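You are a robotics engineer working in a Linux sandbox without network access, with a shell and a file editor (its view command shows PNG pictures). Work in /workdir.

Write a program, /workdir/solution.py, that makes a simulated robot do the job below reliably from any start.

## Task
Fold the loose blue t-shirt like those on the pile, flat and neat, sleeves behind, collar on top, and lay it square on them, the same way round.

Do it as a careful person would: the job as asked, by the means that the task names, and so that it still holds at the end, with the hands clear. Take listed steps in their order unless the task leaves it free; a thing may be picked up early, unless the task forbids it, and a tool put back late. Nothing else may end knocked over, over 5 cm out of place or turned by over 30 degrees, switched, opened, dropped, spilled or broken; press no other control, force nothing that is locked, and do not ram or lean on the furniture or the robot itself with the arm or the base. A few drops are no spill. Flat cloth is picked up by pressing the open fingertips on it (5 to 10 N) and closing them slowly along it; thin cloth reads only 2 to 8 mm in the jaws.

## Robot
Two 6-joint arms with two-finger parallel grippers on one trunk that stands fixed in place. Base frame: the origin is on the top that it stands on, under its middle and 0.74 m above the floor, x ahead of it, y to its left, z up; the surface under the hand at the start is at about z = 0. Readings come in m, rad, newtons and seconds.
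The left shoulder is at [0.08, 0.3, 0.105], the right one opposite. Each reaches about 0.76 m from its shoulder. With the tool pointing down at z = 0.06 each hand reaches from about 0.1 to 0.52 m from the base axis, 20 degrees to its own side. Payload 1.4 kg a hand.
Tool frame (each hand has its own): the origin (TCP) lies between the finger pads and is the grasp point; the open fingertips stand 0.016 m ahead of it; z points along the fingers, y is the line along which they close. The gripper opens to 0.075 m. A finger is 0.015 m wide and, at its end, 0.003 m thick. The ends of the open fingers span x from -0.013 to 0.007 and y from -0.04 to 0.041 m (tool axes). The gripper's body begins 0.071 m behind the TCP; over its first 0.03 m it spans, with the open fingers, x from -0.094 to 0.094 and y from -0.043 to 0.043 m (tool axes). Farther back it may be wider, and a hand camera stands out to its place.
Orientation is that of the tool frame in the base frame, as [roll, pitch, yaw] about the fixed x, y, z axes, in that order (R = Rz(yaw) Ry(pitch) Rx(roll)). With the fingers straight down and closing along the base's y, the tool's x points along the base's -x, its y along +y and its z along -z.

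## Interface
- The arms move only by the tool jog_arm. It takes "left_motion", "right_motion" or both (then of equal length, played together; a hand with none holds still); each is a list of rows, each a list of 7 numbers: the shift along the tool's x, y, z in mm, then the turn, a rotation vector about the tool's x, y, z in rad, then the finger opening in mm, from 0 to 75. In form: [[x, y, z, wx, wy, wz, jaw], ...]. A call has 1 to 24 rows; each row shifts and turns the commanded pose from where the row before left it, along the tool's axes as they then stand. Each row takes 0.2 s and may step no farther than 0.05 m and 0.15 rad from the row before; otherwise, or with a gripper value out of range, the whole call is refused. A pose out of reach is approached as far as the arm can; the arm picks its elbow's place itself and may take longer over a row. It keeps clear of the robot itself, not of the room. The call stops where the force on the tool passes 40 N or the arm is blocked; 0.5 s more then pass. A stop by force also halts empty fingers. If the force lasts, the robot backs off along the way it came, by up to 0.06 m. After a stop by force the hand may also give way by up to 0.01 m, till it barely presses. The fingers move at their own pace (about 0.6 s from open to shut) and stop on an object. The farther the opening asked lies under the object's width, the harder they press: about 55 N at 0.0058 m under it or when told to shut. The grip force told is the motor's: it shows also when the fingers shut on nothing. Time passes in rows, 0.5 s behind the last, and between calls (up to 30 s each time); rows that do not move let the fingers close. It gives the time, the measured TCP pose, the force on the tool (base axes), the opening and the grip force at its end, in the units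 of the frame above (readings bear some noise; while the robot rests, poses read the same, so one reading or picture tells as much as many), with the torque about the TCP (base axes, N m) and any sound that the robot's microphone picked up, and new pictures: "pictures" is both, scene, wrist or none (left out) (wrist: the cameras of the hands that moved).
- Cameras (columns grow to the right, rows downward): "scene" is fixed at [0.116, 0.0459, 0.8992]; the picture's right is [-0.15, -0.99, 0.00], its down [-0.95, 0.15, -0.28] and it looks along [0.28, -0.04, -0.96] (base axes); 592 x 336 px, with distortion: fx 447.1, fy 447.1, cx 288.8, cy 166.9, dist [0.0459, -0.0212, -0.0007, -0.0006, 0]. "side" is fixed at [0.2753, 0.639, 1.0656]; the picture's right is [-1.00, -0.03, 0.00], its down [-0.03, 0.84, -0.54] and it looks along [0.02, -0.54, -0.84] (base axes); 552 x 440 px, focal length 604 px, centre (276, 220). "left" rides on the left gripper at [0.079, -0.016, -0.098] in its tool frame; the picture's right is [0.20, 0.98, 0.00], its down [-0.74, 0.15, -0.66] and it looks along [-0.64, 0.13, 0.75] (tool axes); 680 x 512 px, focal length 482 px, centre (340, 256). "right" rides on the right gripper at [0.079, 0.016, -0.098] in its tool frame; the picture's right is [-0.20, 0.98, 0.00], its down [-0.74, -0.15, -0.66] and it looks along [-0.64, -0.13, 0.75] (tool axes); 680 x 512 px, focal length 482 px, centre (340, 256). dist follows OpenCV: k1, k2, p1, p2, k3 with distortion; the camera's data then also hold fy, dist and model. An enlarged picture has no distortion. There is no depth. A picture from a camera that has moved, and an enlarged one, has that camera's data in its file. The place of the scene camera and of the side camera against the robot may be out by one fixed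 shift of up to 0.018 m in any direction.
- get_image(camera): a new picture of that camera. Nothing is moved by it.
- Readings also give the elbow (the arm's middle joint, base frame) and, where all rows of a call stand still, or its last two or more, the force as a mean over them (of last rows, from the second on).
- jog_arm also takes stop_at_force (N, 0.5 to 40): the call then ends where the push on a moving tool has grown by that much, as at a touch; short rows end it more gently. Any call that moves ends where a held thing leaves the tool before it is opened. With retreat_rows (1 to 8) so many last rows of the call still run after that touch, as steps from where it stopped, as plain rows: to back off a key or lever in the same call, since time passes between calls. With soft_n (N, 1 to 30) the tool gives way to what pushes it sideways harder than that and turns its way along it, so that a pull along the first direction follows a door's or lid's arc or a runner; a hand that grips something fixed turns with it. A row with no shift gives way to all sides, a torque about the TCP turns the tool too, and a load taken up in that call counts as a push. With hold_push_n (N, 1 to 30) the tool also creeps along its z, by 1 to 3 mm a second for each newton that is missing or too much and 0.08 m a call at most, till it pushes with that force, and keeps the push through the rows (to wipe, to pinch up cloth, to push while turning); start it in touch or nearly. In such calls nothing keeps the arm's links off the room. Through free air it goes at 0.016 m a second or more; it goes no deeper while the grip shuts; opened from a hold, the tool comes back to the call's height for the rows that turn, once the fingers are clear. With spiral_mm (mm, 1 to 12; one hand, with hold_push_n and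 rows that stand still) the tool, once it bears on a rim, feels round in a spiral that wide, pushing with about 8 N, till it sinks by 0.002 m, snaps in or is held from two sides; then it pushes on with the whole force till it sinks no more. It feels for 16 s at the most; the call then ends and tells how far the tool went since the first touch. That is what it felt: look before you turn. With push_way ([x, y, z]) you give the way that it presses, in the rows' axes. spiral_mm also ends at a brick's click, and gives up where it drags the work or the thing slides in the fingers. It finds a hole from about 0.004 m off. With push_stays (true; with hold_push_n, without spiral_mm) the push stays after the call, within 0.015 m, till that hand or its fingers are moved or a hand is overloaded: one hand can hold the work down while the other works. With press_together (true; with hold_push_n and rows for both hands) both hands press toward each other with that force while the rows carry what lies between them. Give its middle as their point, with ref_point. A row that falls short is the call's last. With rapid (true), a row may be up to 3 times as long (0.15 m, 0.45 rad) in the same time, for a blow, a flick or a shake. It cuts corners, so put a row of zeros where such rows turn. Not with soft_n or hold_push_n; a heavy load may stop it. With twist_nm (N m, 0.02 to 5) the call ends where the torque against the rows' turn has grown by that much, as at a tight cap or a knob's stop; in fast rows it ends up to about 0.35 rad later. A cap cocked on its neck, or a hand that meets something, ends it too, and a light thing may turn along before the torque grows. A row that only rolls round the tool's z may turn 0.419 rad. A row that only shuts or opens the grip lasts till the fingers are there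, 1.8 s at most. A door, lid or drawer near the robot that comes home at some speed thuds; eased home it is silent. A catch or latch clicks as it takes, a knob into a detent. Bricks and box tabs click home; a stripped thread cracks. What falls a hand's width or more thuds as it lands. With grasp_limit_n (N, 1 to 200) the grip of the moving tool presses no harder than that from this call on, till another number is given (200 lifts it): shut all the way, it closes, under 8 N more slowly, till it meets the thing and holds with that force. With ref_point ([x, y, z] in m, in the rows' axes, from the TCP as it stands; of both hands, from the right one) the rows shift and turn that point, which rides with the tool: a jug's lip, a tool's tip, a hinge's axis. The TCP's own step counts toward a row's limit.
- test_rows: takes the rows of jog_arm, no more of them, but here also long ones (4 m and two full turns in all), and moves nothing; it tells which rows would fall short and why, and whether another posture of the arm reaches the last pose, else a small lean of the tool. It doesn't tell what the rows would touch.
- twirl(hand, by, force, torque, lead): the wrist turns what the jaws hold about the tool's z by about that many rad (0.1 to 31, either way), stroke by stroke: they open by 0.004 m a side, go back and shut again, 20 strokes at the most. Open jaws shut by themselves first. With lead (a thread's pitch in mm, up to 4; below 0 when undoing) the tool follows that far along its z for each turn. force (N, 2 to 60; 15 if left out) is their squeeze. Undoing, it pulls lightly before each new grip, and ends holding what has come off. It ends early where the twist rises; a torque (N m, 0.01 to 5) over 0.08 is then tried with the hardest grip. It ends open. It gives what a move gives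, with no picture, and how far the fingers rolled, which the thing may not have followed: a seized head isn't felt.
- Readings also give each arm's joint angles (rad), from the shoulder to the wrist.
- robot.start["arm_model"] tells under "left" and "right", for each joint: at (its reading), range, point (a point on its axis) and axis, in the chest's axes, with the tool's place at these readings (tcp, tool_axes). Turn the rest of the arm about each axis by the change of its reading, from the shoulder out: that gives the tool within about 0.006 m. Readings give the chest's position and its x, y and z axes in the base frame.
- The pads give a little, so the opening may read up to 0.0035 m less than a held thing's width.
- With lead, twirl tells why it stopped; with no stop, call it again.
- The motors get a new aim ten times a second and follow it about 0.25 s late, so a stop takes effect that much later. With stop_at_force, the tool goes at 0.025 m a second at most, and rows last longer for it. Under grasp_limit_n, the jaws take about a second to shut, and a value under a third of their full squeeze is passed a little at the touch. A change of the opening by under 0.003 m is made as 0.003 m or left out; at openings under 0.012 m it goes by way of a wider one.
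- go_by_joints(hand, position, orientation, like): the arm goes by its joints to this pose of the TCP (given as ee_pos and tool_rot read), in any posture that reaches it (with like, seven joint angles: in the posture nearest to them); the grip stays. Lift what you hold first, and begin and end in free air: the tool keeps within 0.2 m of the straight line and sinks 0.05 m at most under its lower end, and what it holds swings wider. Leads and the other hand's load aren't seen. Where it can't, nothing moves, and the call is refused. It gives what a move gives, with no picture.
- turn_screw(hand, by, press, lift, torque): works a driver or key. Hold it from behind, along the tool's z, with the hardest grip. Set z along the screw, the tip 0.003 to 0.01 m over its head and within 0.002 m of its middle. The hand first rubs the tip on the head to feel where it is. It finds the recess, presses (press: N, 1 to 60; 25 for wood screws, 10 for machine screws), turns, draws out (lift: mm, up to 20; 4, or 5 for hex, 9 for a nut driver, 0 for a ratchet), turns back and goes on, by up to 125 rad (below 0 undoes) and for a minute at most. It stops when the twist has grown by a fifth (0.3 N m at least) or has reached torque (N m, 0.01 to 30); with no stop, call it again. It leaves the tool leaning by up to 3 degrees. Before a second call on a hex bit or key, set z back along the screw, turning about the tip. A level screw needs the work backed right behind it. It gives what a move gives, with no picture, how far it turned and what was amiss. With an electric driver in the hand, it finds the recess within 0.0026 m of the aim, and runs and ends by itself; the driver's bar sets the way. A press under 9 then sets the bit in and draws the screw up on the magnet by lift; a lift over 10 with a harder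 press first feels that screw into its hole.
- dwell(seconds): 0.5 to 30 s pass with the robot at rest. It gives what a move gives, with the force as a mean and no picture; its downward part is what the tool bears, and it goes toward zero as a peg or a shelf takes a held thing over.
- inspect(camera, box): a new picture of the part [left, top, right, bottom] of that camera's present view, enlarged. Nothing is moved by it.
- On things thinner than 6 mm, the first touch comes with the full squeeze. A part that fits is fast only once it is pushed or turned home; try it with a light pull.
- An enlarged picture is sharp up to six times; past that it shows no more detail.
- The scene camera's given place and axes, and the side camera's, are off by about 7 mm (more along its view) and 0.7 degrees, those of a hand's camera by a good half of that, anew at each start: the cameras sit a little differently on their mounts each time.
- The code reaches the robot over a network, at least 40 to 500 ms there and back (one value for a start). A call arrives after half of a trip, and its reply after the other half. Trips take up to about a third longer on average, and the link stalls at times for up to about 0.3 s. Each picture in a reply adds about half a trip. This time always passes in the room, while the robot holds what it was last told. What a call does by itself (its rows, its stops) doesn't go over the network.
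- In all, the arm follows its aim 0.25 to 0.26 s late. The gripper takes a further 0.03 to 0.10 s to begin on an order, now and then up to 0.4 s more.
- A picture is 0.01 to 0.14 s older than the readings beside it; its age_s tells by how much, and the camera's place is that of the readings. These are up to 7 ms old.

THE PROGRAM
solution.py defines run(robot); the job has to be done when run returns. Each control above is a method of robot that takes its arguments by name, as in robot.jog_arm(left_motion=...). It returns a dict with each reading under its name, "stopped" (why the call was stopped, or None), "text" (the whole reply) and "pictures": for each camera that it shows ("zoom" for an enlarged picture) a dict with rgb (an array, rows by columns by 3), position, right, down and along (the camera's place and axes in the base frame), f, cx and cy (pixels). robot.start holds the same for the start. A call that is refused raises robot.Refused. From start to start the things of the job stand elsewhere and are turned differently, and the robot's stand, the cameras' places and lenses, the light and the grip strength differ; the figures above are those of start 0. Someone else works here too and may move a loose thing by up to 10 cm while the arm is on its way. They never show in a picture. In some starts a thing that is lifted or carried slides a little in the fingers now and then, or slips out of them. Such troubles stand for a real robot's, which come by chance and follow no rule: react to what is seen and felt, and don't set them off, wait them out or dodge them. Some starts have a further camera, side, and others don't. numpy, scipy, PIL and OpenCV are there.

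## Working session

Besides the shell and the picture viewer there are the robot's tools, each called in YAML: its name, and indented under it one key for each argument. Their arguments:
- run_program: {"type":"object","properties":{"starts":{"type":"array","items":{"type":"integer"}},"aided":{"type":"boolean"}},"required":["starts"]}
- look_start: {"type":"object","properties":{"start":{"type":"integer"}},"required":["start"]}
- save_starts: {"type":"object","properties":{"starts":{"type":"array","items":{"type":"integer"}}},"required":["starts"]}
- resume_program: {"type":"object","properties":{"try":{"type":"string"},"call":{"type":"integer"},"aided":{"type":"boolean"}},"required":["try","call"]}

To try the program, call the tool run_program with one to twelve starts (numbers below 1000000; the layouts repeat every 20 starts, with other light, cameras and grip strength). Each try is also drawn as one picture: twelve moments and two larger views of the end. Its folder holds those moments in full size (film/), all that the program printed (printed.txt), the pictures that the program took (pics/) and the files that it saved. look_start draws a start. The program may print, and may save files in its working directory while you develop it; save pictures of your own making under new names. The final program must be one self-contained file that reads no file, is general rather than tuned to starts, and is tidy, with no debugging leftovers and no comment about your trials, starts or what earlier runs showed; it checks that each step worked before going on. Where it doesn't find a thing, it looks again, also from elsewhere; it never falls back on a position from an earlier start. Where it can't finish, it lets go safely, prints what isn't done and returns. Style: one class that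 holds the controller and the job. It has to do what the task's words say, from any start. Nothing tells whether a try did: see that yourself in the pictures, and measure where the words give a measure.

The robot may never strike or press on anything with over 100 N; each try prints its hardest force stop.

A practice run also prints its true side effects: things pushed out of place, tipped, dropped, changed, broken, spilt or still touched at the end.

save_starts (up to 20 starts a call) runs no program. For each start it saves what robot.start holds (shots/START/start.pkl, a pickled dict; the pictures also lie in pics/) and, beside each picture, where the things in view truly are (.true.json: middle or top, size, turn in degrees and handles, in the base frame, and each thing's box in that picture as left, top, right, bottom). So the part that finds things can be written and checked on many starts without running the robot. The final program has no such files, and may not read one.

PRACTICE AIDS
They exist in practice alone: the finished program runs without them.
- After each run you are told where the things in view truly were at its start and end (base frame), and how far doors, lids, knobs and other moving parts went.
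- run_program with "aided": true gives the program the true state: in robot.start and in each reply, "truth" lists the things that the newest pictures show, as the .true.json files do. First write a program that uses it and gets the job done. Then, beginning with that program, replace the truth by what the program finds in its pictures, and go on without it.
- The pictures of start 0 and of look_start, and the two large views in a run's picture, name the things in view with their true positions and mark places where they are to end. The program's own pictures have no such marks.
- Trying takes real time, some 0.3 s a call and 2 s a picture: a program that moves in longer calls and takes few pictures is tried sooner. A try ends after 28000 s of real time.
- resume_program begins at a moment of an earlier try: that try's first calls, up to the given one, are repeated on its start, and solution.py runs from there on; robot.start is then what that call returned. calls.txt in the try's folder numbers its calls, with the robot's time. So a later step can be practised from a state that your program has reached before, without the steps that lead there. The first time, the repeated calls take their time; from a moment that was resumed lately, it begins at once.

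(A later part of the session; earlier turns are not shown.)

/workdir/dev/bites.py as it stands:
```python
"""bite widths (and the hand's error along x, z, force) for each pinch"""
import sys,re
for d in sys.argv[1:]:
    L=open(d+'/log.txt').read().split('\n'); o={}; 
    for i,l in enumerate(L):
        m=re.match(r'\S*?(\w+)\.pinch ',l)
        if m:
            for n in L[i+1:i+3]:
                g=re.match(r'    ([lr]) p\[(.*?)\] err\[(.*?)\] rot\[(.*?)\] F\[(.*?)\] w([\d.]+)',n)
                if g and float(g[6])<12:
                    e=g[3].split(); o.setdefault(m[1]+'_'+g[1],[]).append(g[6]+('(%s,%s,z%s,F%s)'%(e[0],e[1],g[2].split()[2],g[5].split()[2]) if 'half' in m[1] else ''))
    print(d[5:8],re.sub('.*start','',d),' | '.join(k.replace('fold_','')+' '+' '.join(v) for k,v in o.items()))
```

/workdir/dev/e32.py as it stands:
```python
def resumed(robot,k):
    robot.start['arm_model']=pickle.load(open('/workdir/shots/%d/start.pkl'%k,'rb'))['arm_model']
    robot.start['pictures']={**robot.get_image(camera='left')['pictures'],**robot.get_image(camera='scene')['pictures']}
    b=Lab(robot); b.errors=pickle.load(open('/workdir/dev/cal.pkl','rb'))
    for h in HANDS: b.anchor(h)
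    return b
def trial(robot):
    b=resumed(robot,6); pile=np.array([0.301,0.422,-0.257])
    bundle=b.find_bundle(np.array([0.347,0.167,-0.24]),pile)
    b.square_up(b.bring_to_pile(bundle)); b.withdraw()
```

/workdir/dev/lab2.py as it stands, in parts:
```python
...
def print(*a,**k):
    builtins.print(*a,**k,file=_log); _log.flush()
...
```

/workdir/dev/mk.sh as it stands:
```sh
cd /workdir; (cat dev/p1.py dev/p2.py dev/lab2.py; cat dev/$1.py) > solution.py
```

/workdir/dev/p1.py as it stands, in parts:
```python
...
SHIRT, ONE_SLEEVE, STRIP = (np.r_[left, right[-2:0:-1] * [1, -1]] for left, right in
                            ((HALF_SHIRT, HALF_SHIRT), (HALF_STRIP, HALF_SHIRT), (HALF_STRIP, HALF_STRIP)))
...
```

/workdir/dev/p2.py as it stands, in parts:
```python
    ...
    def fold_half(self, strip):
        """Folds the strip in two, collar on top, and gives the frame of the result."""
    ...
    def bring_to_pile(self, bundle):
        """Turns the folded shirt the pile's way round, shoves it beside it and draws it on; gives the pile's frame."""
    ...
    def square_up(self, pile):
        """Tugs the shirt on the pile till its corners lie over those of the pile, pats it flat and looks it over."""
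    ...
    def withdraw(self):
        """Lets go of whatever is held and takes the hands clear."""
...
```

resume_program:
  try: "041_start326"
  call: 118
  aided: true

```text
start 326: the program ran to its end; ended at 462 s after 108 calls; force stops 0; side effects: none; picture: runs/044_start326/film.png
truly, at the start (base frame, m): blue t-shirt middle [0.337, -0.035, 0.002], its own corners (two of the hem, then the upper outer ends) [[0.08, -0.158, 0.002], [0.139, 0.17, 0.002], [0.495, 0.193, 0.003], [0.405, -0.304, 0.003]], the middle of its top edge [0.537, -0.071, 0.002], 100% lying open; folded blue t-shirt middle [0.297, 0.416, 0.031], turned -104.0 degrees; folded blue t-shirt middle [0.293, 0.407, 0.01], turned -107.0 degrees
truly, at the end (base frame, m): blue t-shirt middle [0.296, 0.396, 0.05], its own corners (two of the hem, then the upper outer ends) [[0.362, 0.298, 0.043], [0.276, 0.276, 0.019], [0.381, 0.386, 0.043], [0.321, 0.374, 0.056]], the middle of its top edge [0.401, 0.393, 0.054], 29% lying open; folded blue t-shirt middle [0.297, 0.416, 0.031], turned -104.0 degrees; folded blue t-shirt middle [0.293, 0.407, 0.01], turned -107.0 degrees
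EXC
```

```bash
cd /workdir; grep "^folded\|STOP\|Error\|^off\|^onpile" runs/044_start326/log.txt; grep -A1 "drag.pinch\|drag.carry" runs/044_start326/log.txt | grep "^ "; python3 -c "
import cv2,numpy as np,glob
a=[cv2.imread(n) for n in sorted(glob.glob('runs/044_start326/*look_down_left.png'))[1::2][-5:]]
a=[cv2.resize(x,(int(x.shape[1]*380/x.shape[0]),380)) for x in a]
cv2.imwrite('/tmp/a.png',np.hstack(a))"
```

```text
folded [ 0.346  0.166 -0.246] [0.214 0.197]
folded [ 0.3    0.421 -0.262] [0.221 0.189]
folded [ 0.352  0.154 -0.257] [0.215 0.199]
onpile [ 0.009 -0.025] 0.1
off 0.036 0.07
onpile [ 0.006 -0.001] -0.09
off 0.012 0.046
onpile [ 0.004 -0.001] -0.08
off 0.01 0.046
    raise RuntimeError('the edges of the shirt do not lie over those of the pile')
RuntimeError: the edges of the shirt do not lie over those of the pile
    l p[334 261  22] err[0 2 1] rot[ 1  0 -1] F[-1  0  6] w65.9
    l p[336 250  17] err[ 1 -2 -3] rot[0 0 0] F[-2  1  2] w53.6
    l p[340 229  18] err[3 1 3] rot[ 0 -1  1] F[-5  2  4] w3.2
    l p[344 233  19] err[1 1 0] rot[ 0  0 -1] F[0 0 5] w74.9
    l p[345 222  18] err[ 2 -4  0] rot[-1  0  0] F[-5  2  4] w62.6
    l p[351 198  19] err[ 5 -1  4] rot[ 0 -1  0] F[-6  2  3] w4.0
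    l p[294 470  79] err[-5 -7  2] rot[ 2 -4  0] F[ 1 -1  2] w3.6
```

View /tmp/a.png

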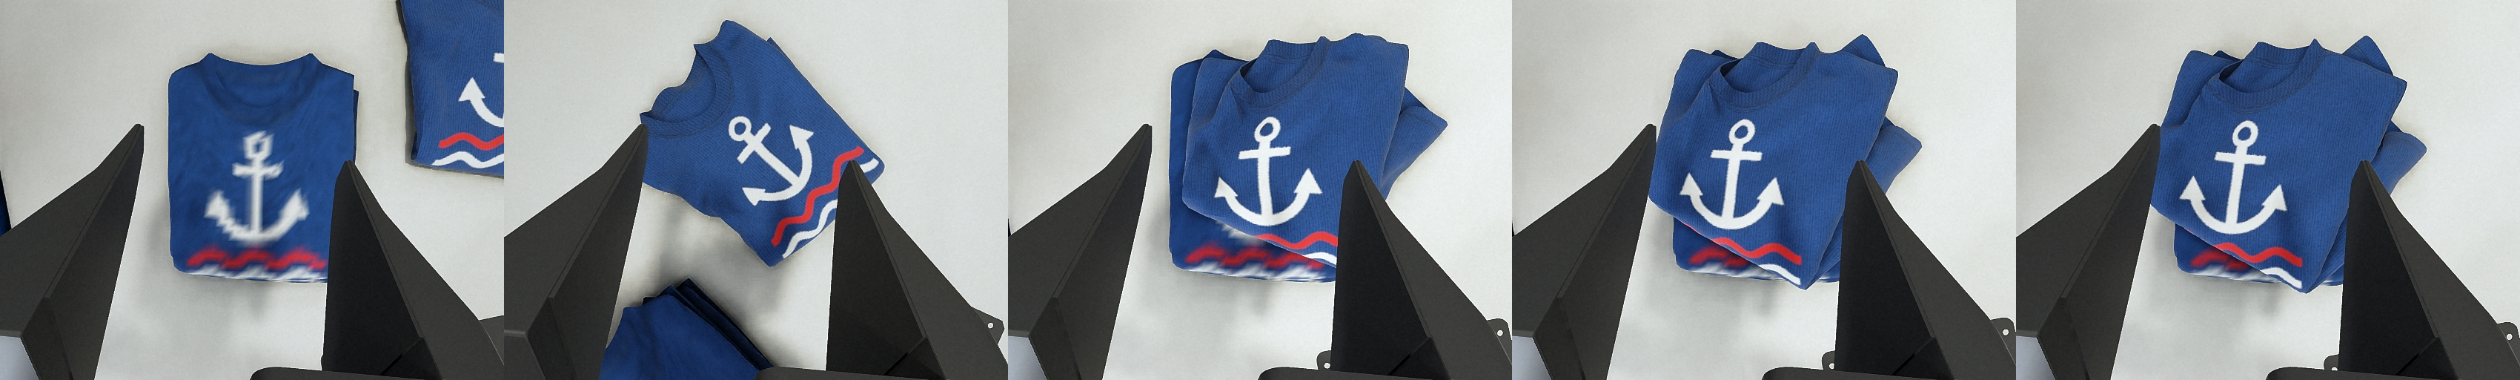

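```bash
cd /workdir; grep -n "inspect" runs/041_start326/calls.txt; python3 - <<'E'
s=open('dev/e31.py').read()
s=s[:s.index('def trial')]+'''def trial(robot):
    b=resumed(robot,6); b.cut=STRIP
    b.square_up(b.bring_to_pile(b.fold_half(np.array([0.079,-0.028,-0.193])))); b.withdraw()
'''
open('dev/e32.py','w').write(s)
E
sh dev/mk.sh e32
```

```text
63:63 126.5 s inspect
87:87 182.8 s inspect
118:118 252.9 s inspect
128:128 276.6 s inspect
```

resume_program:
  try: "041_start326"
  call: 63
  aided: true

```text
start 326: the program ran to its end; ended at 384 s after 125 calls; force stops 0; side effects: none; picture: runs/045_start326/film.png
truly, at the start (base frame, m): blue t-shirt middle [0.337, -0.035, 0.002], its own corners (two of the hem, then the upper outer ends) [[0.08, -0.158, 0.002], [0.139, 0.17, 0.002], [0.495, 0.193, 0.003], [0.405, -0.304, 0.003]], the middle of its top edge [0.537, -0.071, 0.002], 100% lying open; folded blue t-shirt middle [0.297, 0.416, 0.031], turned -104.0 degrees; folded blue t-shirt middle [0.293, 0.407, 0.01], turned -107.0 degrees
truly, at the end (base frame, m): blue t-shirt middle [0.292, 0.414, 0.054], its own corners (two of the hem, then the upper outer ends) [[0.373, 0.427, 0.047], [0.329, 0.347, 0.052], [0.367, 0.458, 0.057], [0.337, 0.35, 0.057]], the middle of its top edge [0.401, 0.387, 0.043], 26% lying open; folded blue t-shirt middle [0.297, 0.416, 0.031], turned -104.0 degrees; folded blue t-shirt middle [0.293, 0.407, 0.01], turned -107.0 degrees
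```

```bash
cd /workdir; grep "^folded\|STOP\|Error\|^off\|^onpile" runs/045_start326/log.txt; grep -A1 "drag.pinch\|drag.carry" runs/045_start326/log.txt | grep "^ "; python3 -c "
import cv2,numpy as np,glob
f=sorted(glob.glob('runs/045_start326/*look_down_left.png'))[1::2]
a=[cv2.imread(n) for n in f[:1]+f[-4:]]
a=[cv2.resize(x,(int(x.shape[1]*380/x.shape[0]),380)) for x in a]
cv2.imwrite('/tmp/a.png',np.hstack(a))"
```

```text
folded [ 0.278 -0.025  2.935] [0.222 0.182]
folded [ 0.299  0.421 -0.26 ] [0.223 0.19 ]
folded [ 0.322  0.031 -0.178] [0.218 0.178]
folded [ 0.346  0.162 -0.179] [0.219 0.179]
folded [ 0.301  0.422 -0.255] [0.223 0.19 ]
onpile [ 0.003 -0.001] 0.01
off 0.002 -0.0
onpile [ 0.005 -0.001] 0.03
off 0.004 0.004
    l p[329 253  18] err[ 0  2 -3] rot[ 1  0 -1] F[0 0 3] w65.9
    l p[330 241  17] err[ 0 -4 -3] rot[0 0 0] F[-4  2  3] w54.0
    l p[339 220  19] err[ 5 -1  4] rot[ 0 -1  0] F[-5  3  5] w6.1
    l p[294 486  81] err[-2 -6  3] rot[ 3 -4 -1] F[-5 -4 -1] w4.7
```

View /tmp/a.png

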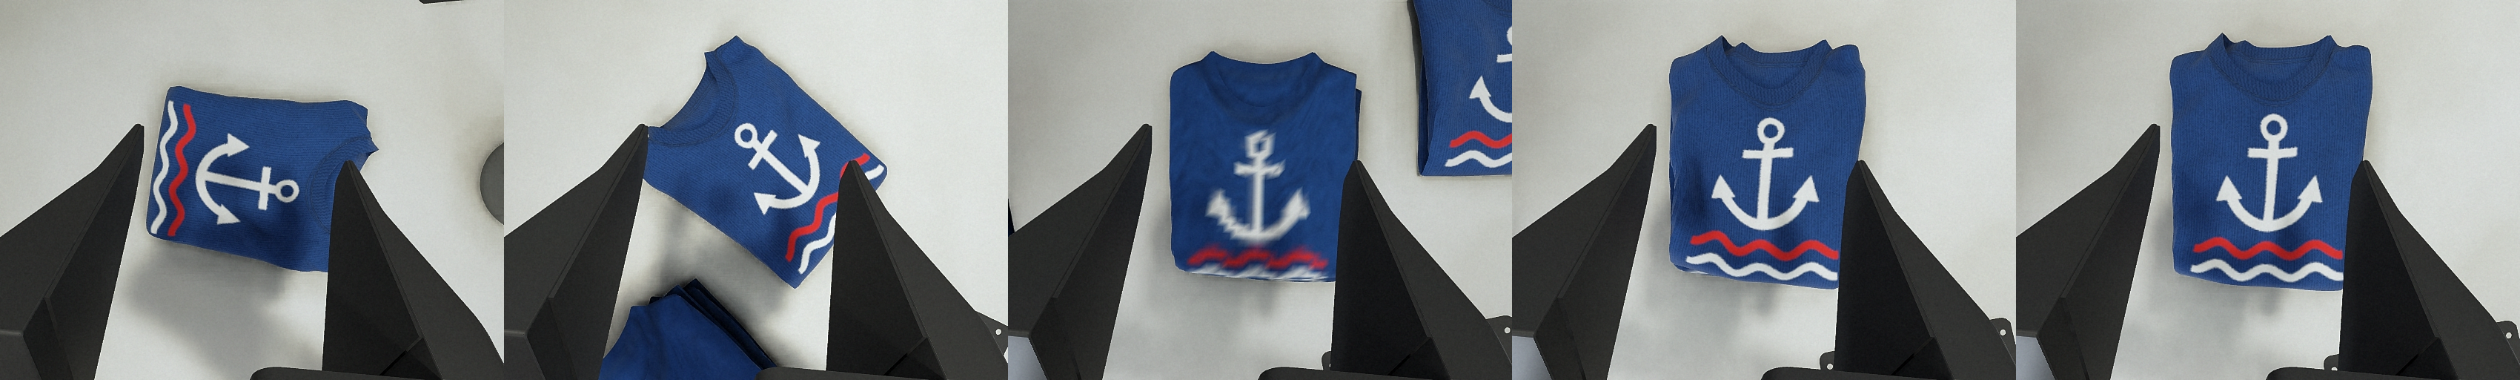

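```bash
cd /workdir; cp dev/p1.py dev/p1_v29.py; cp dev/p2.py dev/p2_v29.py; sh dev/mk.sh e29
```

```text
(no output)
```

run_program:
  starts: [330,333,334,335,336,337,338,339,344,346,348,366]
  aided: true

```text
start 330: the program ran to its end; ended at 446 s after 202 calls; force stops 0; side effects: none; picture: runs/046_start330/film.png
truly, at the start (base frame, m): blue t-shirt middle [0.496, 0.056, 0.002], its own corners (two of the hem, then the upper outer ends) [[0.292, -0.144, 0.002], [0.242, 0.186, 0.002], [0.57, 0.321, 0.002], [0.648, -0.176, 0.003]], the middle of its top edge [0.697, 0.087, 0.002], 100% lying open; folded blue t-shirt middle [0.27, 0.468, 0.031], turned -122.0 degrees; folded blue t-shirt middle [0.263, 0.466, 0.01], turned -125.0 degrees
truly, at the end (base frame, m): blue t-shirt middle [0.266, 0.47, 0.052], its own corners (two of the hem, then the upper outer ends) [[0.363, 0.503, 0.047], [0.314, 0.389, 0.046], [0.314, 0.468, 0.05], [0.283, 0.437, 0.047]], the middle of its top edge [0.362, 0.408, 0.043], 29% lying open; folded blue t-shirt middle [0.27, 0.468, 0.031], turned -122.0 degrees; folded blue t-shirt middle [0.263, 0.466, 0.01], turned -125.0 degrees

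start 333: the program ran to its end; ended at 365 s after 183 calls; force stops 0; side effects: none; picture: runs/046_start333/film.png
truly, at the start (base frame, m): blue t-shirt middle [0.428, 0.038, 0.002], its own corners (two of the hem, then the upper outer ends) [[0.202, -0.136, 0.002], [0.191, 0.197, 0.002], [0.535, 0.294, 0.003], [0.551, -0.21, 0.003]], the middle of its top edge [0.631, 0.045, 0.002], 100% lying open; folded blue t-shirt middle [0.224, 0.483, 0.031], turned -89.0 degrees; folded blue t-shirt middle [0.223, 0.474, 0.01], turned -92.0 degrees
truly, at the end (base frame, m): blue t-shirt middle [0.226, 0.473, 0.053], its own corners (two of the hem, then the upper outer ends) [[0.313, 0.529, 0.047], [0.304, 0.396, 0.048], [0.274, 0.488, 0.05], [0.246, 0.47, 0.046]], the middle of its top edge [0.333, 0.491, 0.044], 26% lying open; folded blue t-shirt middle [0.224, 0.483, 0.031], turned -89.0 degrees; folded blue t-shirt middle [0.223, 0.474, 0.01], turned -92.0 degrees

start 334: the program ran to its end; ended at 395 s after 193 calls; force stops 0; side effects: none; picture: runs/046_start334/film.png
truly, at the start (base frame, m): blue t-shirt middle [0.372, -0.079, 0.002], its own corners (two of the hem, then the upper outer ends) [[0.145, -0.252, 0.002], [0.136, 0.081, 0.002], [0.48, 0.177, 0.003], [0.494, -0.328, 0.003]], the middle of its top edge [0.575, -0.073, 0.002], 100% lying open; folded blue t-shirt middle [0.259, 0.358, 0.031], turned -76.0 degrees; folded blue t-shirt middle [0.261, 0.356, 0.01], turned -79.0 degrees
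truly, at the end (base frame, m): blue t-shirt middle [0.251, 0.352, 0.052], its own corners (two of the hem, then the upper outer ends) [[0.324, 0.401, 0.048], [0.339, 0.277, 0.053], [0.287, 0.395, 0.056], [0.293, 0.323, 0.047]], the middle of its top edge [0.357, 0.391, 0.043], 29% lying open; folded blue t-shirt middle [0.259, 0.358, 0.031], turned -76.0 degrees; folded blue t-shirt middle [0.261, 0.356, 0.01], turned -79.0 degrees

start 335: the program ran to its end; ended at 358 s after 172 calls; force stops 0; side effects: none; picture: runs/046_start335/film.png
truly, at the start (base frame, m): blue t-shirt middle [0.386, 0.009, 0.002], its own corners (two of the hem, then the upper outer ends) [[0.126, -0.109, 0.002], [0.192, 0.217, 0.002], [0.548, 0.234, 0.003], [0.449, -0.261, 0.003]], the middle of its top edge [0.585, -0.031, 0.002], 100% lying open; folded blue t-shirt middle [0.243, 0.469, 0.031], turned -71.0 degrees; folded blue t-shirt middle [0.245, 0.464, 0.01], turned -74.0 degrees
truly, at the end (base frame, m): blue t-shirt middle [0.231, 0.473, 0.053], its own corners (two of the hem, then the upper outer ends) [[0.289, 0.553, 0.047], [0.335, 0.433, 0.046], [0.261, 0.52, 0.058], [0.249, 0.487, 0.046]], the middle of its top edge [0.328, 0.517, 0.043], 27% lying open; folded blue t-shirt middle [0.243, 0.469, 0.031], turned -71.0 degrees; folded blue t-shirt middle [0.245, 0.464, 0.01], turned -74.0 degrees

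start 336: the program ran to its end; ended at 381 s after 182 calls; force stops 0; side effects: none; picture: runs/046_start336/film.png
truly, at the start (base frame, m): blue t-shirt middle [0.366, -0.02, 0.002], its own corners (two of the hem, then the upper outer ends) [[0.094, -0.107, 0.002], [0.197, 0.21, 0.002], [0.553, 0.185, 0.003], [0.398, -0.295, 0.003]], the middle of its top edge [0.559, -0.082, 0.002], 100% lying open; folded blue t-shirt middle [0.276, 0.437, 0.031], turned -119.0 degrees; folded blue t-shirt middle [0.269, 0.435, 0.01], turned -122.0 degrees
truly, at the end (base frame, m): blue t-shirt middle [0.269, 0.447, 0.054], its own corners (two of the hem, then the upper outer ends) [[0.367, 0.442, 0.047], [0.308, 0.345, 0.047], [0.328, 0.445, 0.056], [0.272, 0.426, 0.046]], the middle of its top edge [0.367, 0.405, 0.048], 26% lying open; folded blue t-shirt middle [0.276, 0.437, 0.031], turned -119.0 degrees; folded blue t-shirt middle [0.269, 0.435, 0.01], turned -122.0 degrees

start 337: the program ran to its end; ended at 371 s after 178 calls; force stops 0; side effects: none; picture: runs/046_start337/film.png
truly, at the start (base frame, m): blue t-shirt middle [0.463, 0.008, 0.002], its own corners (two of the hem, then the upper outer ends) [[0.216, -0.135, 0.002], [0.249, 0.197, 0.002], [0.602, 0.248, 0.003], [0.553, -0.254, 0.003]], the middle of its top edge [0.665, -0.011, 0.002], 100% lying open; folded blue t-shirt middle [0.28, 0.474, 0.031], turned -92.0 degrees; folded blue t-shirt middle [0.279, 0.463, 0.01], turned -94.0 degrees
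truly, at the end (base frame, m): blue t-shirt middle [0.274, 0.469, 0.053], its own corners (two of the hem, then the upper outer ends) [[0.347, 0.525, 0.047], [0.357, 0.399, 0.047], [0.292, 0.455, 0.047], [0.297, 0.49, 0.046]], the middle of its top edge [0.387, 0.48, 0.043], 28% lying open; folded blue t-shirt middle [0.28, 0.475, 0.031], turned -91.0 degrees; folded blue t-shirt middle [0.279, 0.463, 0.01], turned -94.0 degrees

start 338: the program ran to its end; ended at 324 s after 162 calls; force stops 0; side effects: none; picture: runs/046_start338/film.png
truly, at the start (base frame, m): blue t-shirt middle [0.309, 0.015, 0.002], its own corners (two of the hem, then the upper outer ends) [[0.08, -0.155, 0.002], [0.075, 0.178, 0.002], [0.42, 0.269, 0.003], [0.428, -0.235, 0.003]], the middle of its top edge [0.512, 0.018, 0.002], 100% lying open; folded blue t-shirt middle [0.237, 0.521, 0.031], turned -77.0 degrees; folded blue t-shirt middle [0.239, 0.519, 0.01], turned -79.0 degrees
truly, at the end (base frame, m): blue t-shirt middle [0.234, 0.52, 0.054], its own corners (two of the hem, then the upper outer ends) [[0.298, 0.589, 0.047], [0.33, 0.476, 0.047], [0.279, 0.553, 0.058], [0.239, 0.574, 0.054]], the middle of its top edge [0.335, 0.547, 0.046], 26% lying open; folded blue t-shirt middle [0.238, 0.521, 0.031], turned -76.0 degrees; folded blue t-shirt middle [0.239, 0.519, 0.01], turned -79.0 degrees

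start 339: the program ran to its end; ended at 430 s after 191 calls; force stops 0; side effects: none; picture: runs/046_start339/film.png
truly, at the start (base frame, m): blue t-shirt middle [0.37, -0.066, 0.002], its own corners (two of the hem, then the upper outer ends) [[0.187, -0.285, 0.002], [0.104, 0.037, 0.002], [0.418, 0.207, 0.003], [0.544, -0.282, 0.003]], the middle of its top edge [0.566, -0.016, 0.002], 100% lying open; folded blue t-shirt middle [0.256, 0.432, 0.031], turned -91.0 degrees; folded blue t-shirt middle [0.255, 0.422, 0.01], turned -93.0 degrees
truly, at the end (base frame, m): blue t-shirt middle [0.255, 0.428, 0.054], its own corners (two of the hem, then the upper outer ends) [[0.338, 0.481, 0.047], [0.322, 0.357, 0.052], [0.309, 0.464, 0.057], [0.26, 0.412, 0.047]], the middle of its top edge [0.362, 0.445, 0.043], 27% lying open; folded blue t-shirt middle [0.256, 0.432, 0.031], turned -91.0 degrees; folded blue t-shirt middle [0.255, 0.422, 0.01], turned -93.0 degrees

start 344: the program ran to its end; ended at 428 s after 247 calls; force stops 0; side effects: none; picture: runs/046_start344/film.png
truly, at the start (base frame, m): blue t-shirt middle [0.329, -0.058, 0.002], its own corners (two of the hem, then the upper outer ends) [[0.153, -0.283, 0.002], [0.06, 0.037, 0.002], [0.369, 0.216, 0.003], [0.509, -0.269, 0.003]], the middle of its top edge [0.524, -0.002, 0.002], 100% lying open; folded blue t-shirt middle [0.317, 0.372, 0.031], turned -115.0 degrees; folded blue t-shirt middle [0.31, 0.37, 0.01], turned -118.0 degrees
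truly, at the end (base frame, m): blue t-shirt middle [0.305, 0.113, 0.01], its own corners (two of the hem, then the upper outer ends) [[0.437, 0.163, 0.002], [0.294, -0.012, 0.012], [0.362, 0.134, 0.005], [0.297, 0.148, 0.005]], the middle of its top edge [0.429, 0.074, 0.002], 36% lying open; folded blue t-shirt middle [0.302, 0.327, 0.031], turned -94.0 degrees; folded blue t-shirt middle [0.308, 0.332, 0.01], turned -98.0 degrees
truly, parts that move: right small pail handle turns from 0 (shut) to 266 (open) degrees: -0 at the start, -0 to -0 on the way, -0 at the end

start 346: the program ran to its end; ended at 423 s after 193 calls; force stops 0; side effects: none; picture: runs/046_start346/film.png
truly, at the start (base frame, m): blue t-shirt middle [0.337, -0.035, 0.002], its own corners (two of the hem, then the upper outer ends) [[0.08, -0.158, 0.002], [0.139, 0.17, 0.002], [0.495, 0.193, 0.003], [0.405, -0.304, 0.003]], the middle of its top edge [0.537, -0.071, 0.002], 100% lying open; folded blue t-shirt middle [0.297, 0.416, 0.031], turned -104.0 degrees; folded blue t-shirt middle [0.293, 0.407, 0.01], turned -107.0 degrees
truly, at the end (base frame, m): blue t-shirt middle [0.294, 0.419, 0.054], its own corners (two of the hem, then the upper outer ends) [[0.392, 0.456, 0.047], [0.362, 0.332, 0.047], [0.34, 0.435, 0.062], [0.314, 0.424, 0.046]], the middle of its top edge [0.4, 0.401, 0.048], 27% lying open; folded blue t-shirt middle [0.297, 0.417, 0.031], turned -104.0 degrees; folded blue t-shirt middle [0.293, 0.407, 0.01], turned -107.0 degrees

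start 348: the program ran to its end; ended at 357 s after 173 calls; force stops 0; side effects: none; picture: runs/046_start348/film.png
truly, at the start (base frame, m): blue t-shirt middle [0.414, 0.0, 0.002], its own corners (two of the hem, then the upper outer ends) [[0.208, -0.198, 0.002], [0.161, 0.132, 0.002], [0.492, 0.266, 0.003], [0.563, -0.234, 0.003]], the middle of its top edge [0.615, 0.028, 0.002], 100% lying open; folded blue t-shirt middle [0.241, 0.47, 0.031], turned -96.0 degrees; folded blue t-shirt middle [0.239, 0.457, 0.01], turned -99.0 degrees
truly, at the end (base frame, m): blue t-shirt middle [0.234, 0.472, 0.053], its own corners (two of the hem, then the upper outer ends) [[0.311, 0.516, 0.047], [0.296, 0.4, 0.047], [0.251, 0.457, 0.046], [0.249, 0.493, 0.047]], the middle of its top edge [0.347, 0.476, 0.043], 27% lying open; folded blue t-shirt middle [0.241, 0.471, 0.031], turned -96.0 degrees; folded blue t-shirt middle [0.239, 0.457, 0.01], turned -99.0 degrees

start 366: the program ran to its end; ended at 408 s after 182 calls; force stops 0; side effects: none; picture: runs/046_start366/film.png
truly, at the start (base frame, m): blue t-shirt middle [0.337, -0.035, 0.002], its own corners (two of the hem, then the upper outer ends) [[0.08, -0.158, 0.002], [0.139, 0.17, 0.002], [0.495, 0.193, 0.003], [0.405, -0.304, 0.003]], the middle of its top edge [0.537, -0.071, 0.002], 100% lying open; folded blue t-shirt middle [0.297, 0.416, 0.031], turned -104.0 degrees; folded blue t-shirt middle [0.293, 0.407, 0.01], turned -107.0 degrees
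truly, at the end (base frame, m): blue t-shirt middle [0.297, 0.423, 0.054], its own corners (two of the hem, then the upper outer ends) [[0.381, 0.455, 0.047], [0.362, 0.343, 0.051], [0.347, 0.44, 0.059], [0.317, 0.425, 0.046]], the middle of its top edge [0.405, 0.41, 0.043], 26% lying open; folded blue t-shirt middle [0.297, 0.418, 0.031], turned -104.0 degrees; folded blue t-shirt middle [0.293, 0.407, 0.01], turned -107.0 degrees
```

```bash
cd /workdir; python3 dev/last.py /tmp/a.png 4 runs/046_*; for d in runs/046_*; do python3 dev/ev.py $d | tail -1; done; grep "STOP\|Not done\|strayed\|uncurl \|fold_sides.put_right.slide_shirt " runs/046_*/log.txt; python3 dev/bites.py runs/046_*; python3 dev/wd.py runs/046_*
```

```text
330 u -112..110 neck 110,-2 hem 60 79 v -94..100 mid 3 3 rot 0.06 top 0.071 low 50 pile moved [0. 0.]
333 u -100..116 neck 109,6 hem 90 78 v -100..75 mid 9 -13 rot -0.05 top 0.073 low 51 pile moved [0. 0.]
334 u -115..92 neck 103,8 hem 73 58 v -93..90 mid -2 -2 rot -0.03 top 0.072 low 42 pile moved [0. 0.]
335 u -112..91 neck 96,18 hem 71 75 v -86..106 mid -3 10 rot 0.02 top 0.073 low 44 pile moved [0. 0.]
336 u -109..85 neck 95,16 hem 77 73 v -80..100 mid -2 10 rot 0.01 top 0.072 low 44 pile moved [0. 0.]
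337 u -102..102 neck 107,7 hem 66 78 v -92..93 mid 7 0 rot 0.03 top 0.073 low 46 pile moved [-0.  1.]
338 u -103..94 neck 100,2 hem 75 78 v -87..97 mid 3 5 rot 0.02 top 0.076 low 45 pile moved [ 1. -0.]
339 u -102..111 neck 106,15 hem 81 67 v -95..102 mid 6 4 rot 0.11 top 0.072 low 38 pile moved [0. 0.]
346 u -102..93 neck 104,9 hem 83 84 v -93..94 mid 5 0 rot -0.02 top 0.072 low 48 pile moved [-0.  1.]
348 u -111..107 neck 105,16 hem 65 62 v -86..99 mid 2 6 rot 0.06 top 0.071 low 42 pile moved [-0.  1.]
366 u -98..104 neck 107,18 hem 73 81 v -84..99 mid 9 7 rot 0.06 top 0.072 low 47 pile moved [-0.  2.]
runs/046_start344/log.txt:fold_sides.put_right.slide_shirt rt224 t108.1 
runs/046_start344/log.txt:Not done: laying it on the pile, making it lie square and flat (the folded shirt is not to be seen).
046 330 lay_flap_l 2.3 | lay_flap_r 2.6 | take_shoulders_l 3.6 | take_shoulders_r 6.0 | drag_l 8.1 | tug_l 3.6
046 333 lay_flap_l 2.2 | lay_flap_r 2.6 | take_shoulders_l 6.1 | take_shoulders_r 2.6 | drag_l 6.7 | tug_l 8.6
046 334 lay_flap_l 2.0 | lay_flap_r 2.8 | take_shoulders_l 2.8 | take_shoulders_r 4.8 | drag_l 6.7 | tug_l 3.6
046 335 lay_flap_l 2.7 | lay_flap_r 2.7 | take_shoulders_l 3.0 | take_shoulders_r 2.7 | drag_l 6.8
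046 336 lay_flap_l 2.8 | lay_flap_r 2.1 | take_shoulders_l 2.8 | take_shoulders_r 2.5 | drag_l 7.6
046 337 lay_flap_l 1.9 | lay_flap_r 2.6 | take_shoulders_l 2.6 | take_shoulders_r 2.6 | drag_l 8.3
046 338 lay_flap_l 2.6 | lay_flap_r 2.2 | take_shoulders_l 2.2 | take_shoulders_r 4.4 | drag_l 7.4
046 339 lay_flap_l 2.0 | lay_flap_r 2.3 | take_shoulders_l 2.9 | take_shoulders_r 4.7 | drag_l 6.8 | tug_l 6.9
046 344 lay_flap_l 2.4 | lay_flap_r 0.0 2.5 | take_shoulders_l 5.4 | take_shoulders_r 1.7 | drag_l 0.0 0.0
046 346 lay_flap_l 2.6 | lay_flap_r 2.4 | take_shoulders_l 4.8 | take_shoulders_r 2.4 | drag_l 6.6 | tug_l 7.5
046 348 lay_flap_l 2.2 | lay_flap_r 2.0 | take_shoulders_l 6.6 | take_shoulders_r 2.6 | drag_l 8.1
046 366 lay_flap_l 2.7 | lay_flap_r 2.6 | take_shoulders_l 4.2 | take_shoulders_r 5.1 | drag_l 6.3
t330 L [81. 81. 86. 86. 87.] R [79. 81. 82. 84. 85.] half [177. 181. 180.] end [178. 195. 200.]
t333 L [63. 82. 82. 86. 92.] R [83. 84. 87. 89. 92.] half [172. 180. 184.] end [172. 190. 194.]
t334 L [82. 84. 84. 88. 91.] R [84. 85. 87. 89. 91.] half [182. 184. 186.] end [183. 196. 193.]
t335 L [78. 82. 85. 88. 94.] R [79. 81. 85. 88. 94.] half [176. 181. 188.] end [180. 191. 197.]
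t336 L [77. 78. 81. 86. 91.] R [73. 79. 83. 88. 91.] half [169. 176. 181.] end [175. 186. 189.]
t337 L [45. 84. 82. 87. 93.] R [80. 82. 85. 87. 91.] half [176. 180. 186.] end [174. 188. 196.]
t338 L [70. 75. 81. 84. 90.] R [70. 77. 83. 88. 92.] half [167. 174. 180.] end [167. 178. 186.]
t339 L [76. 76. 81. 84. 90.] R [78. 82. 83. 88. 93.] half [173. 177. 179.] end [175. 189. 191.]
t344 L [ 86. 122. 121. 111. 103.] R [113. 121. 129. 107. 100.] half [246. 248. 198.] end [232. 306. 313.]
t346 L [77. 76. 78. 85. 91.] R [77. 82. 88. 91. 95.] half [170. 178. 184.] end [172. 193. 198.]
t348 L [76. 78. 84. 87. 92.] R [72. 78. 81. 87. 93.] half [172. 180. 186.] end [173. 191. 193.]
t366 L [29. 77. 79. 87. 93.] R [73. 77. 83. 87. 91.] half [180. 178. 184.] end [178. 192. 193.]
     L [70. 83. 85. 88. 92.] R [80. 84. 88. 89. 92.] half [180. 185. 185.] end [180. 199. 204.]
     L [16. 12. 11.  7.  4.] R [11. 11. 12.  5.  3.] half [20. 19.  5.] end [16. 32. 33.]
```

View /tmp/a.png

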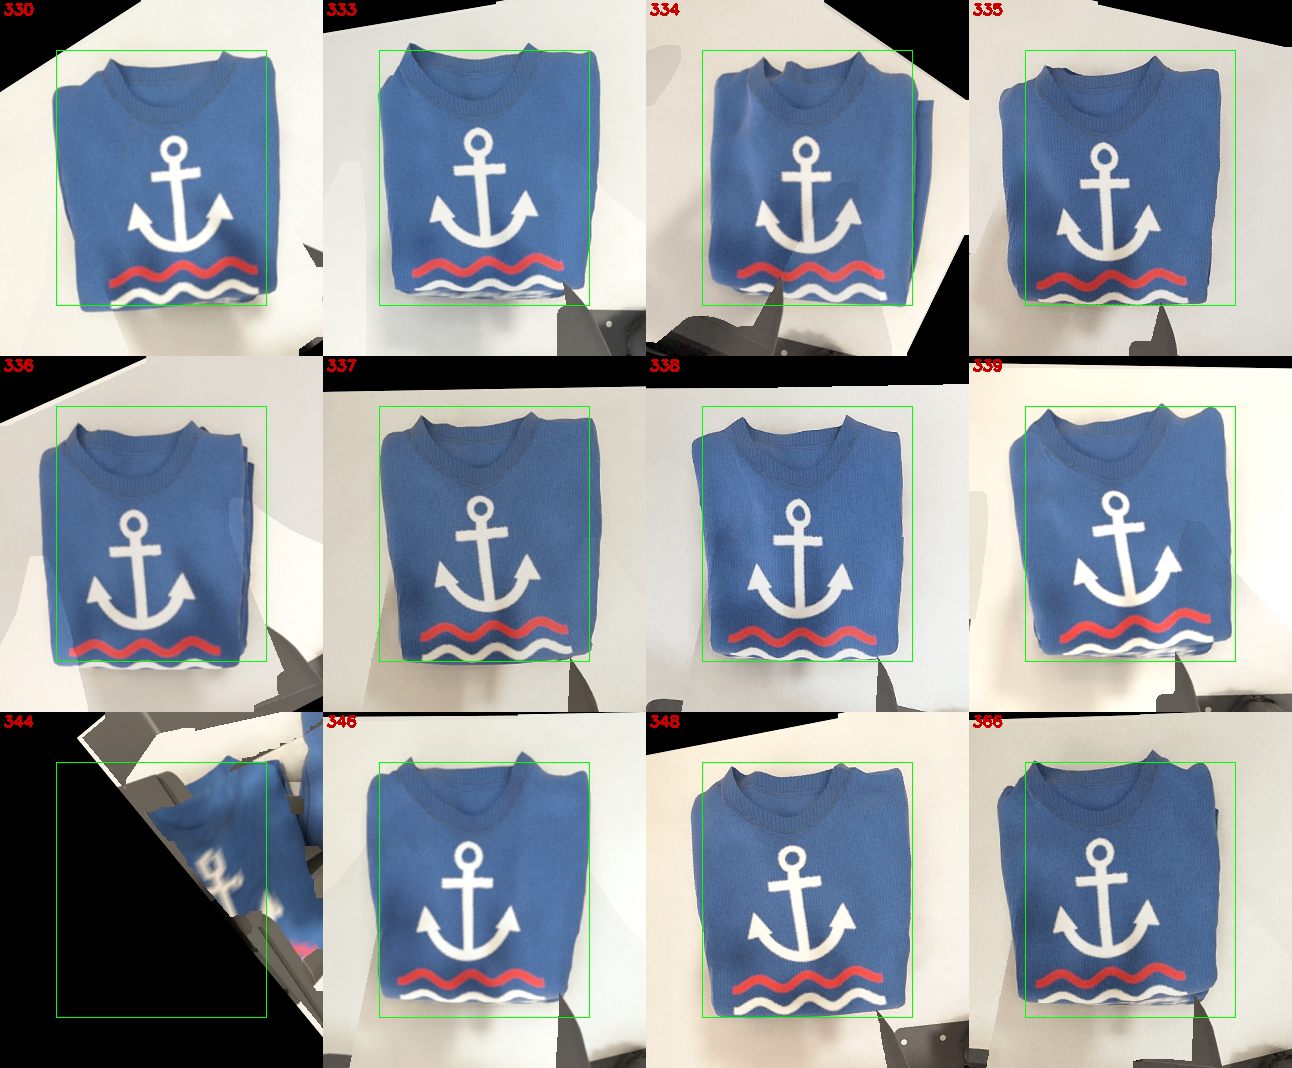

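```bash
cd /workdir; python3 -c "
import cv2,numpy as np,glob
fs=sorted(glob.glob('runs/046_start344/[0-9]*_scene.png'))
print([f.split('/')[-1][:12] for f in fs])
a=[]
for f in fs:
    x=cv2.resize(cv2.imread(f),None,fx=0.8,fy=0.8); cv2.putText(x,f.split('/')[-1][:14],(5,15),0,0.5,(0,0,255),1); a.append(x)
while len(a)%4: a.append(a[0]*0)
cv2.imwrite('/tmp/a.png',np.vstack([np.hstack(a[i:i+4]) for i in range(0,len(a),4)]))"; sed -n '1,/^sides/p' runs/046_start344/log.txt | grep "^shirt\|^cal \|strayed\|^sides\|lay_flap.carry\|slide_shirt rt" | cut -c1-150
```

```text
['00_find_shir', '01_undisturb', '02_find_shir', '03_undisturb', '04_find_shir', '05_calibrate', '12_undisturb', '13_find_shir', '14_undisturb', '15_find_shir', '16_undisturb', '17_find_shir', '18_find_shir', '19_undisturb', '20_find_shir', '21_undisturb', '22_find_shir', '23_undisturb', '24_find_shir', '26_find_shir', '27_undisturb', '28_find_hem_']
shirt [ 0.093 -0.116  0.277] 0.92
lay_out.put_right.slide_shirt rt25 t13.2 
shirt [ 0.122  0.007 -0.082] 0.88
lay_out.put_right.slide_shirt rt49 t25.4 
shirt [ 0.095  0.001 -0.04 ] 0.88
cal [0.98  0.927 1.    0.993 1.    0.993 0.977]
shirt [ 0.109 -0.007 -0.033] 0.95
lay_out.put_right.slide_shirt rt127 t73.6 
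shirt [ 0.082  0.002 -0.095] 0.92
fold_side.lay_flap.carry rt178 t91.9 
shirt [ 0.083  0.002 -0.102] 0.88
shirt [ 0.083  0.002 -0.101] 0.87
fold_sides.put_right.slide_shirt rt224 t108.1 
shirt [ 0.085  0.013 -0.014] 0.83
shirt [ 0.087 -0.04   0.084] 0.78
fold_side.lay_flap.carry rt306 t139.2 
shirt [ 0.087 -0.044  0.121] 0.78
sides {'name': 'blue t-shirt', 'centre': [0.312, -0.005, 0.007], 'corners': [[0.491, -0.087, 0.005], [0.508, 0.105, 0.004], [0.085, 0.078, 0.013], [0.
```

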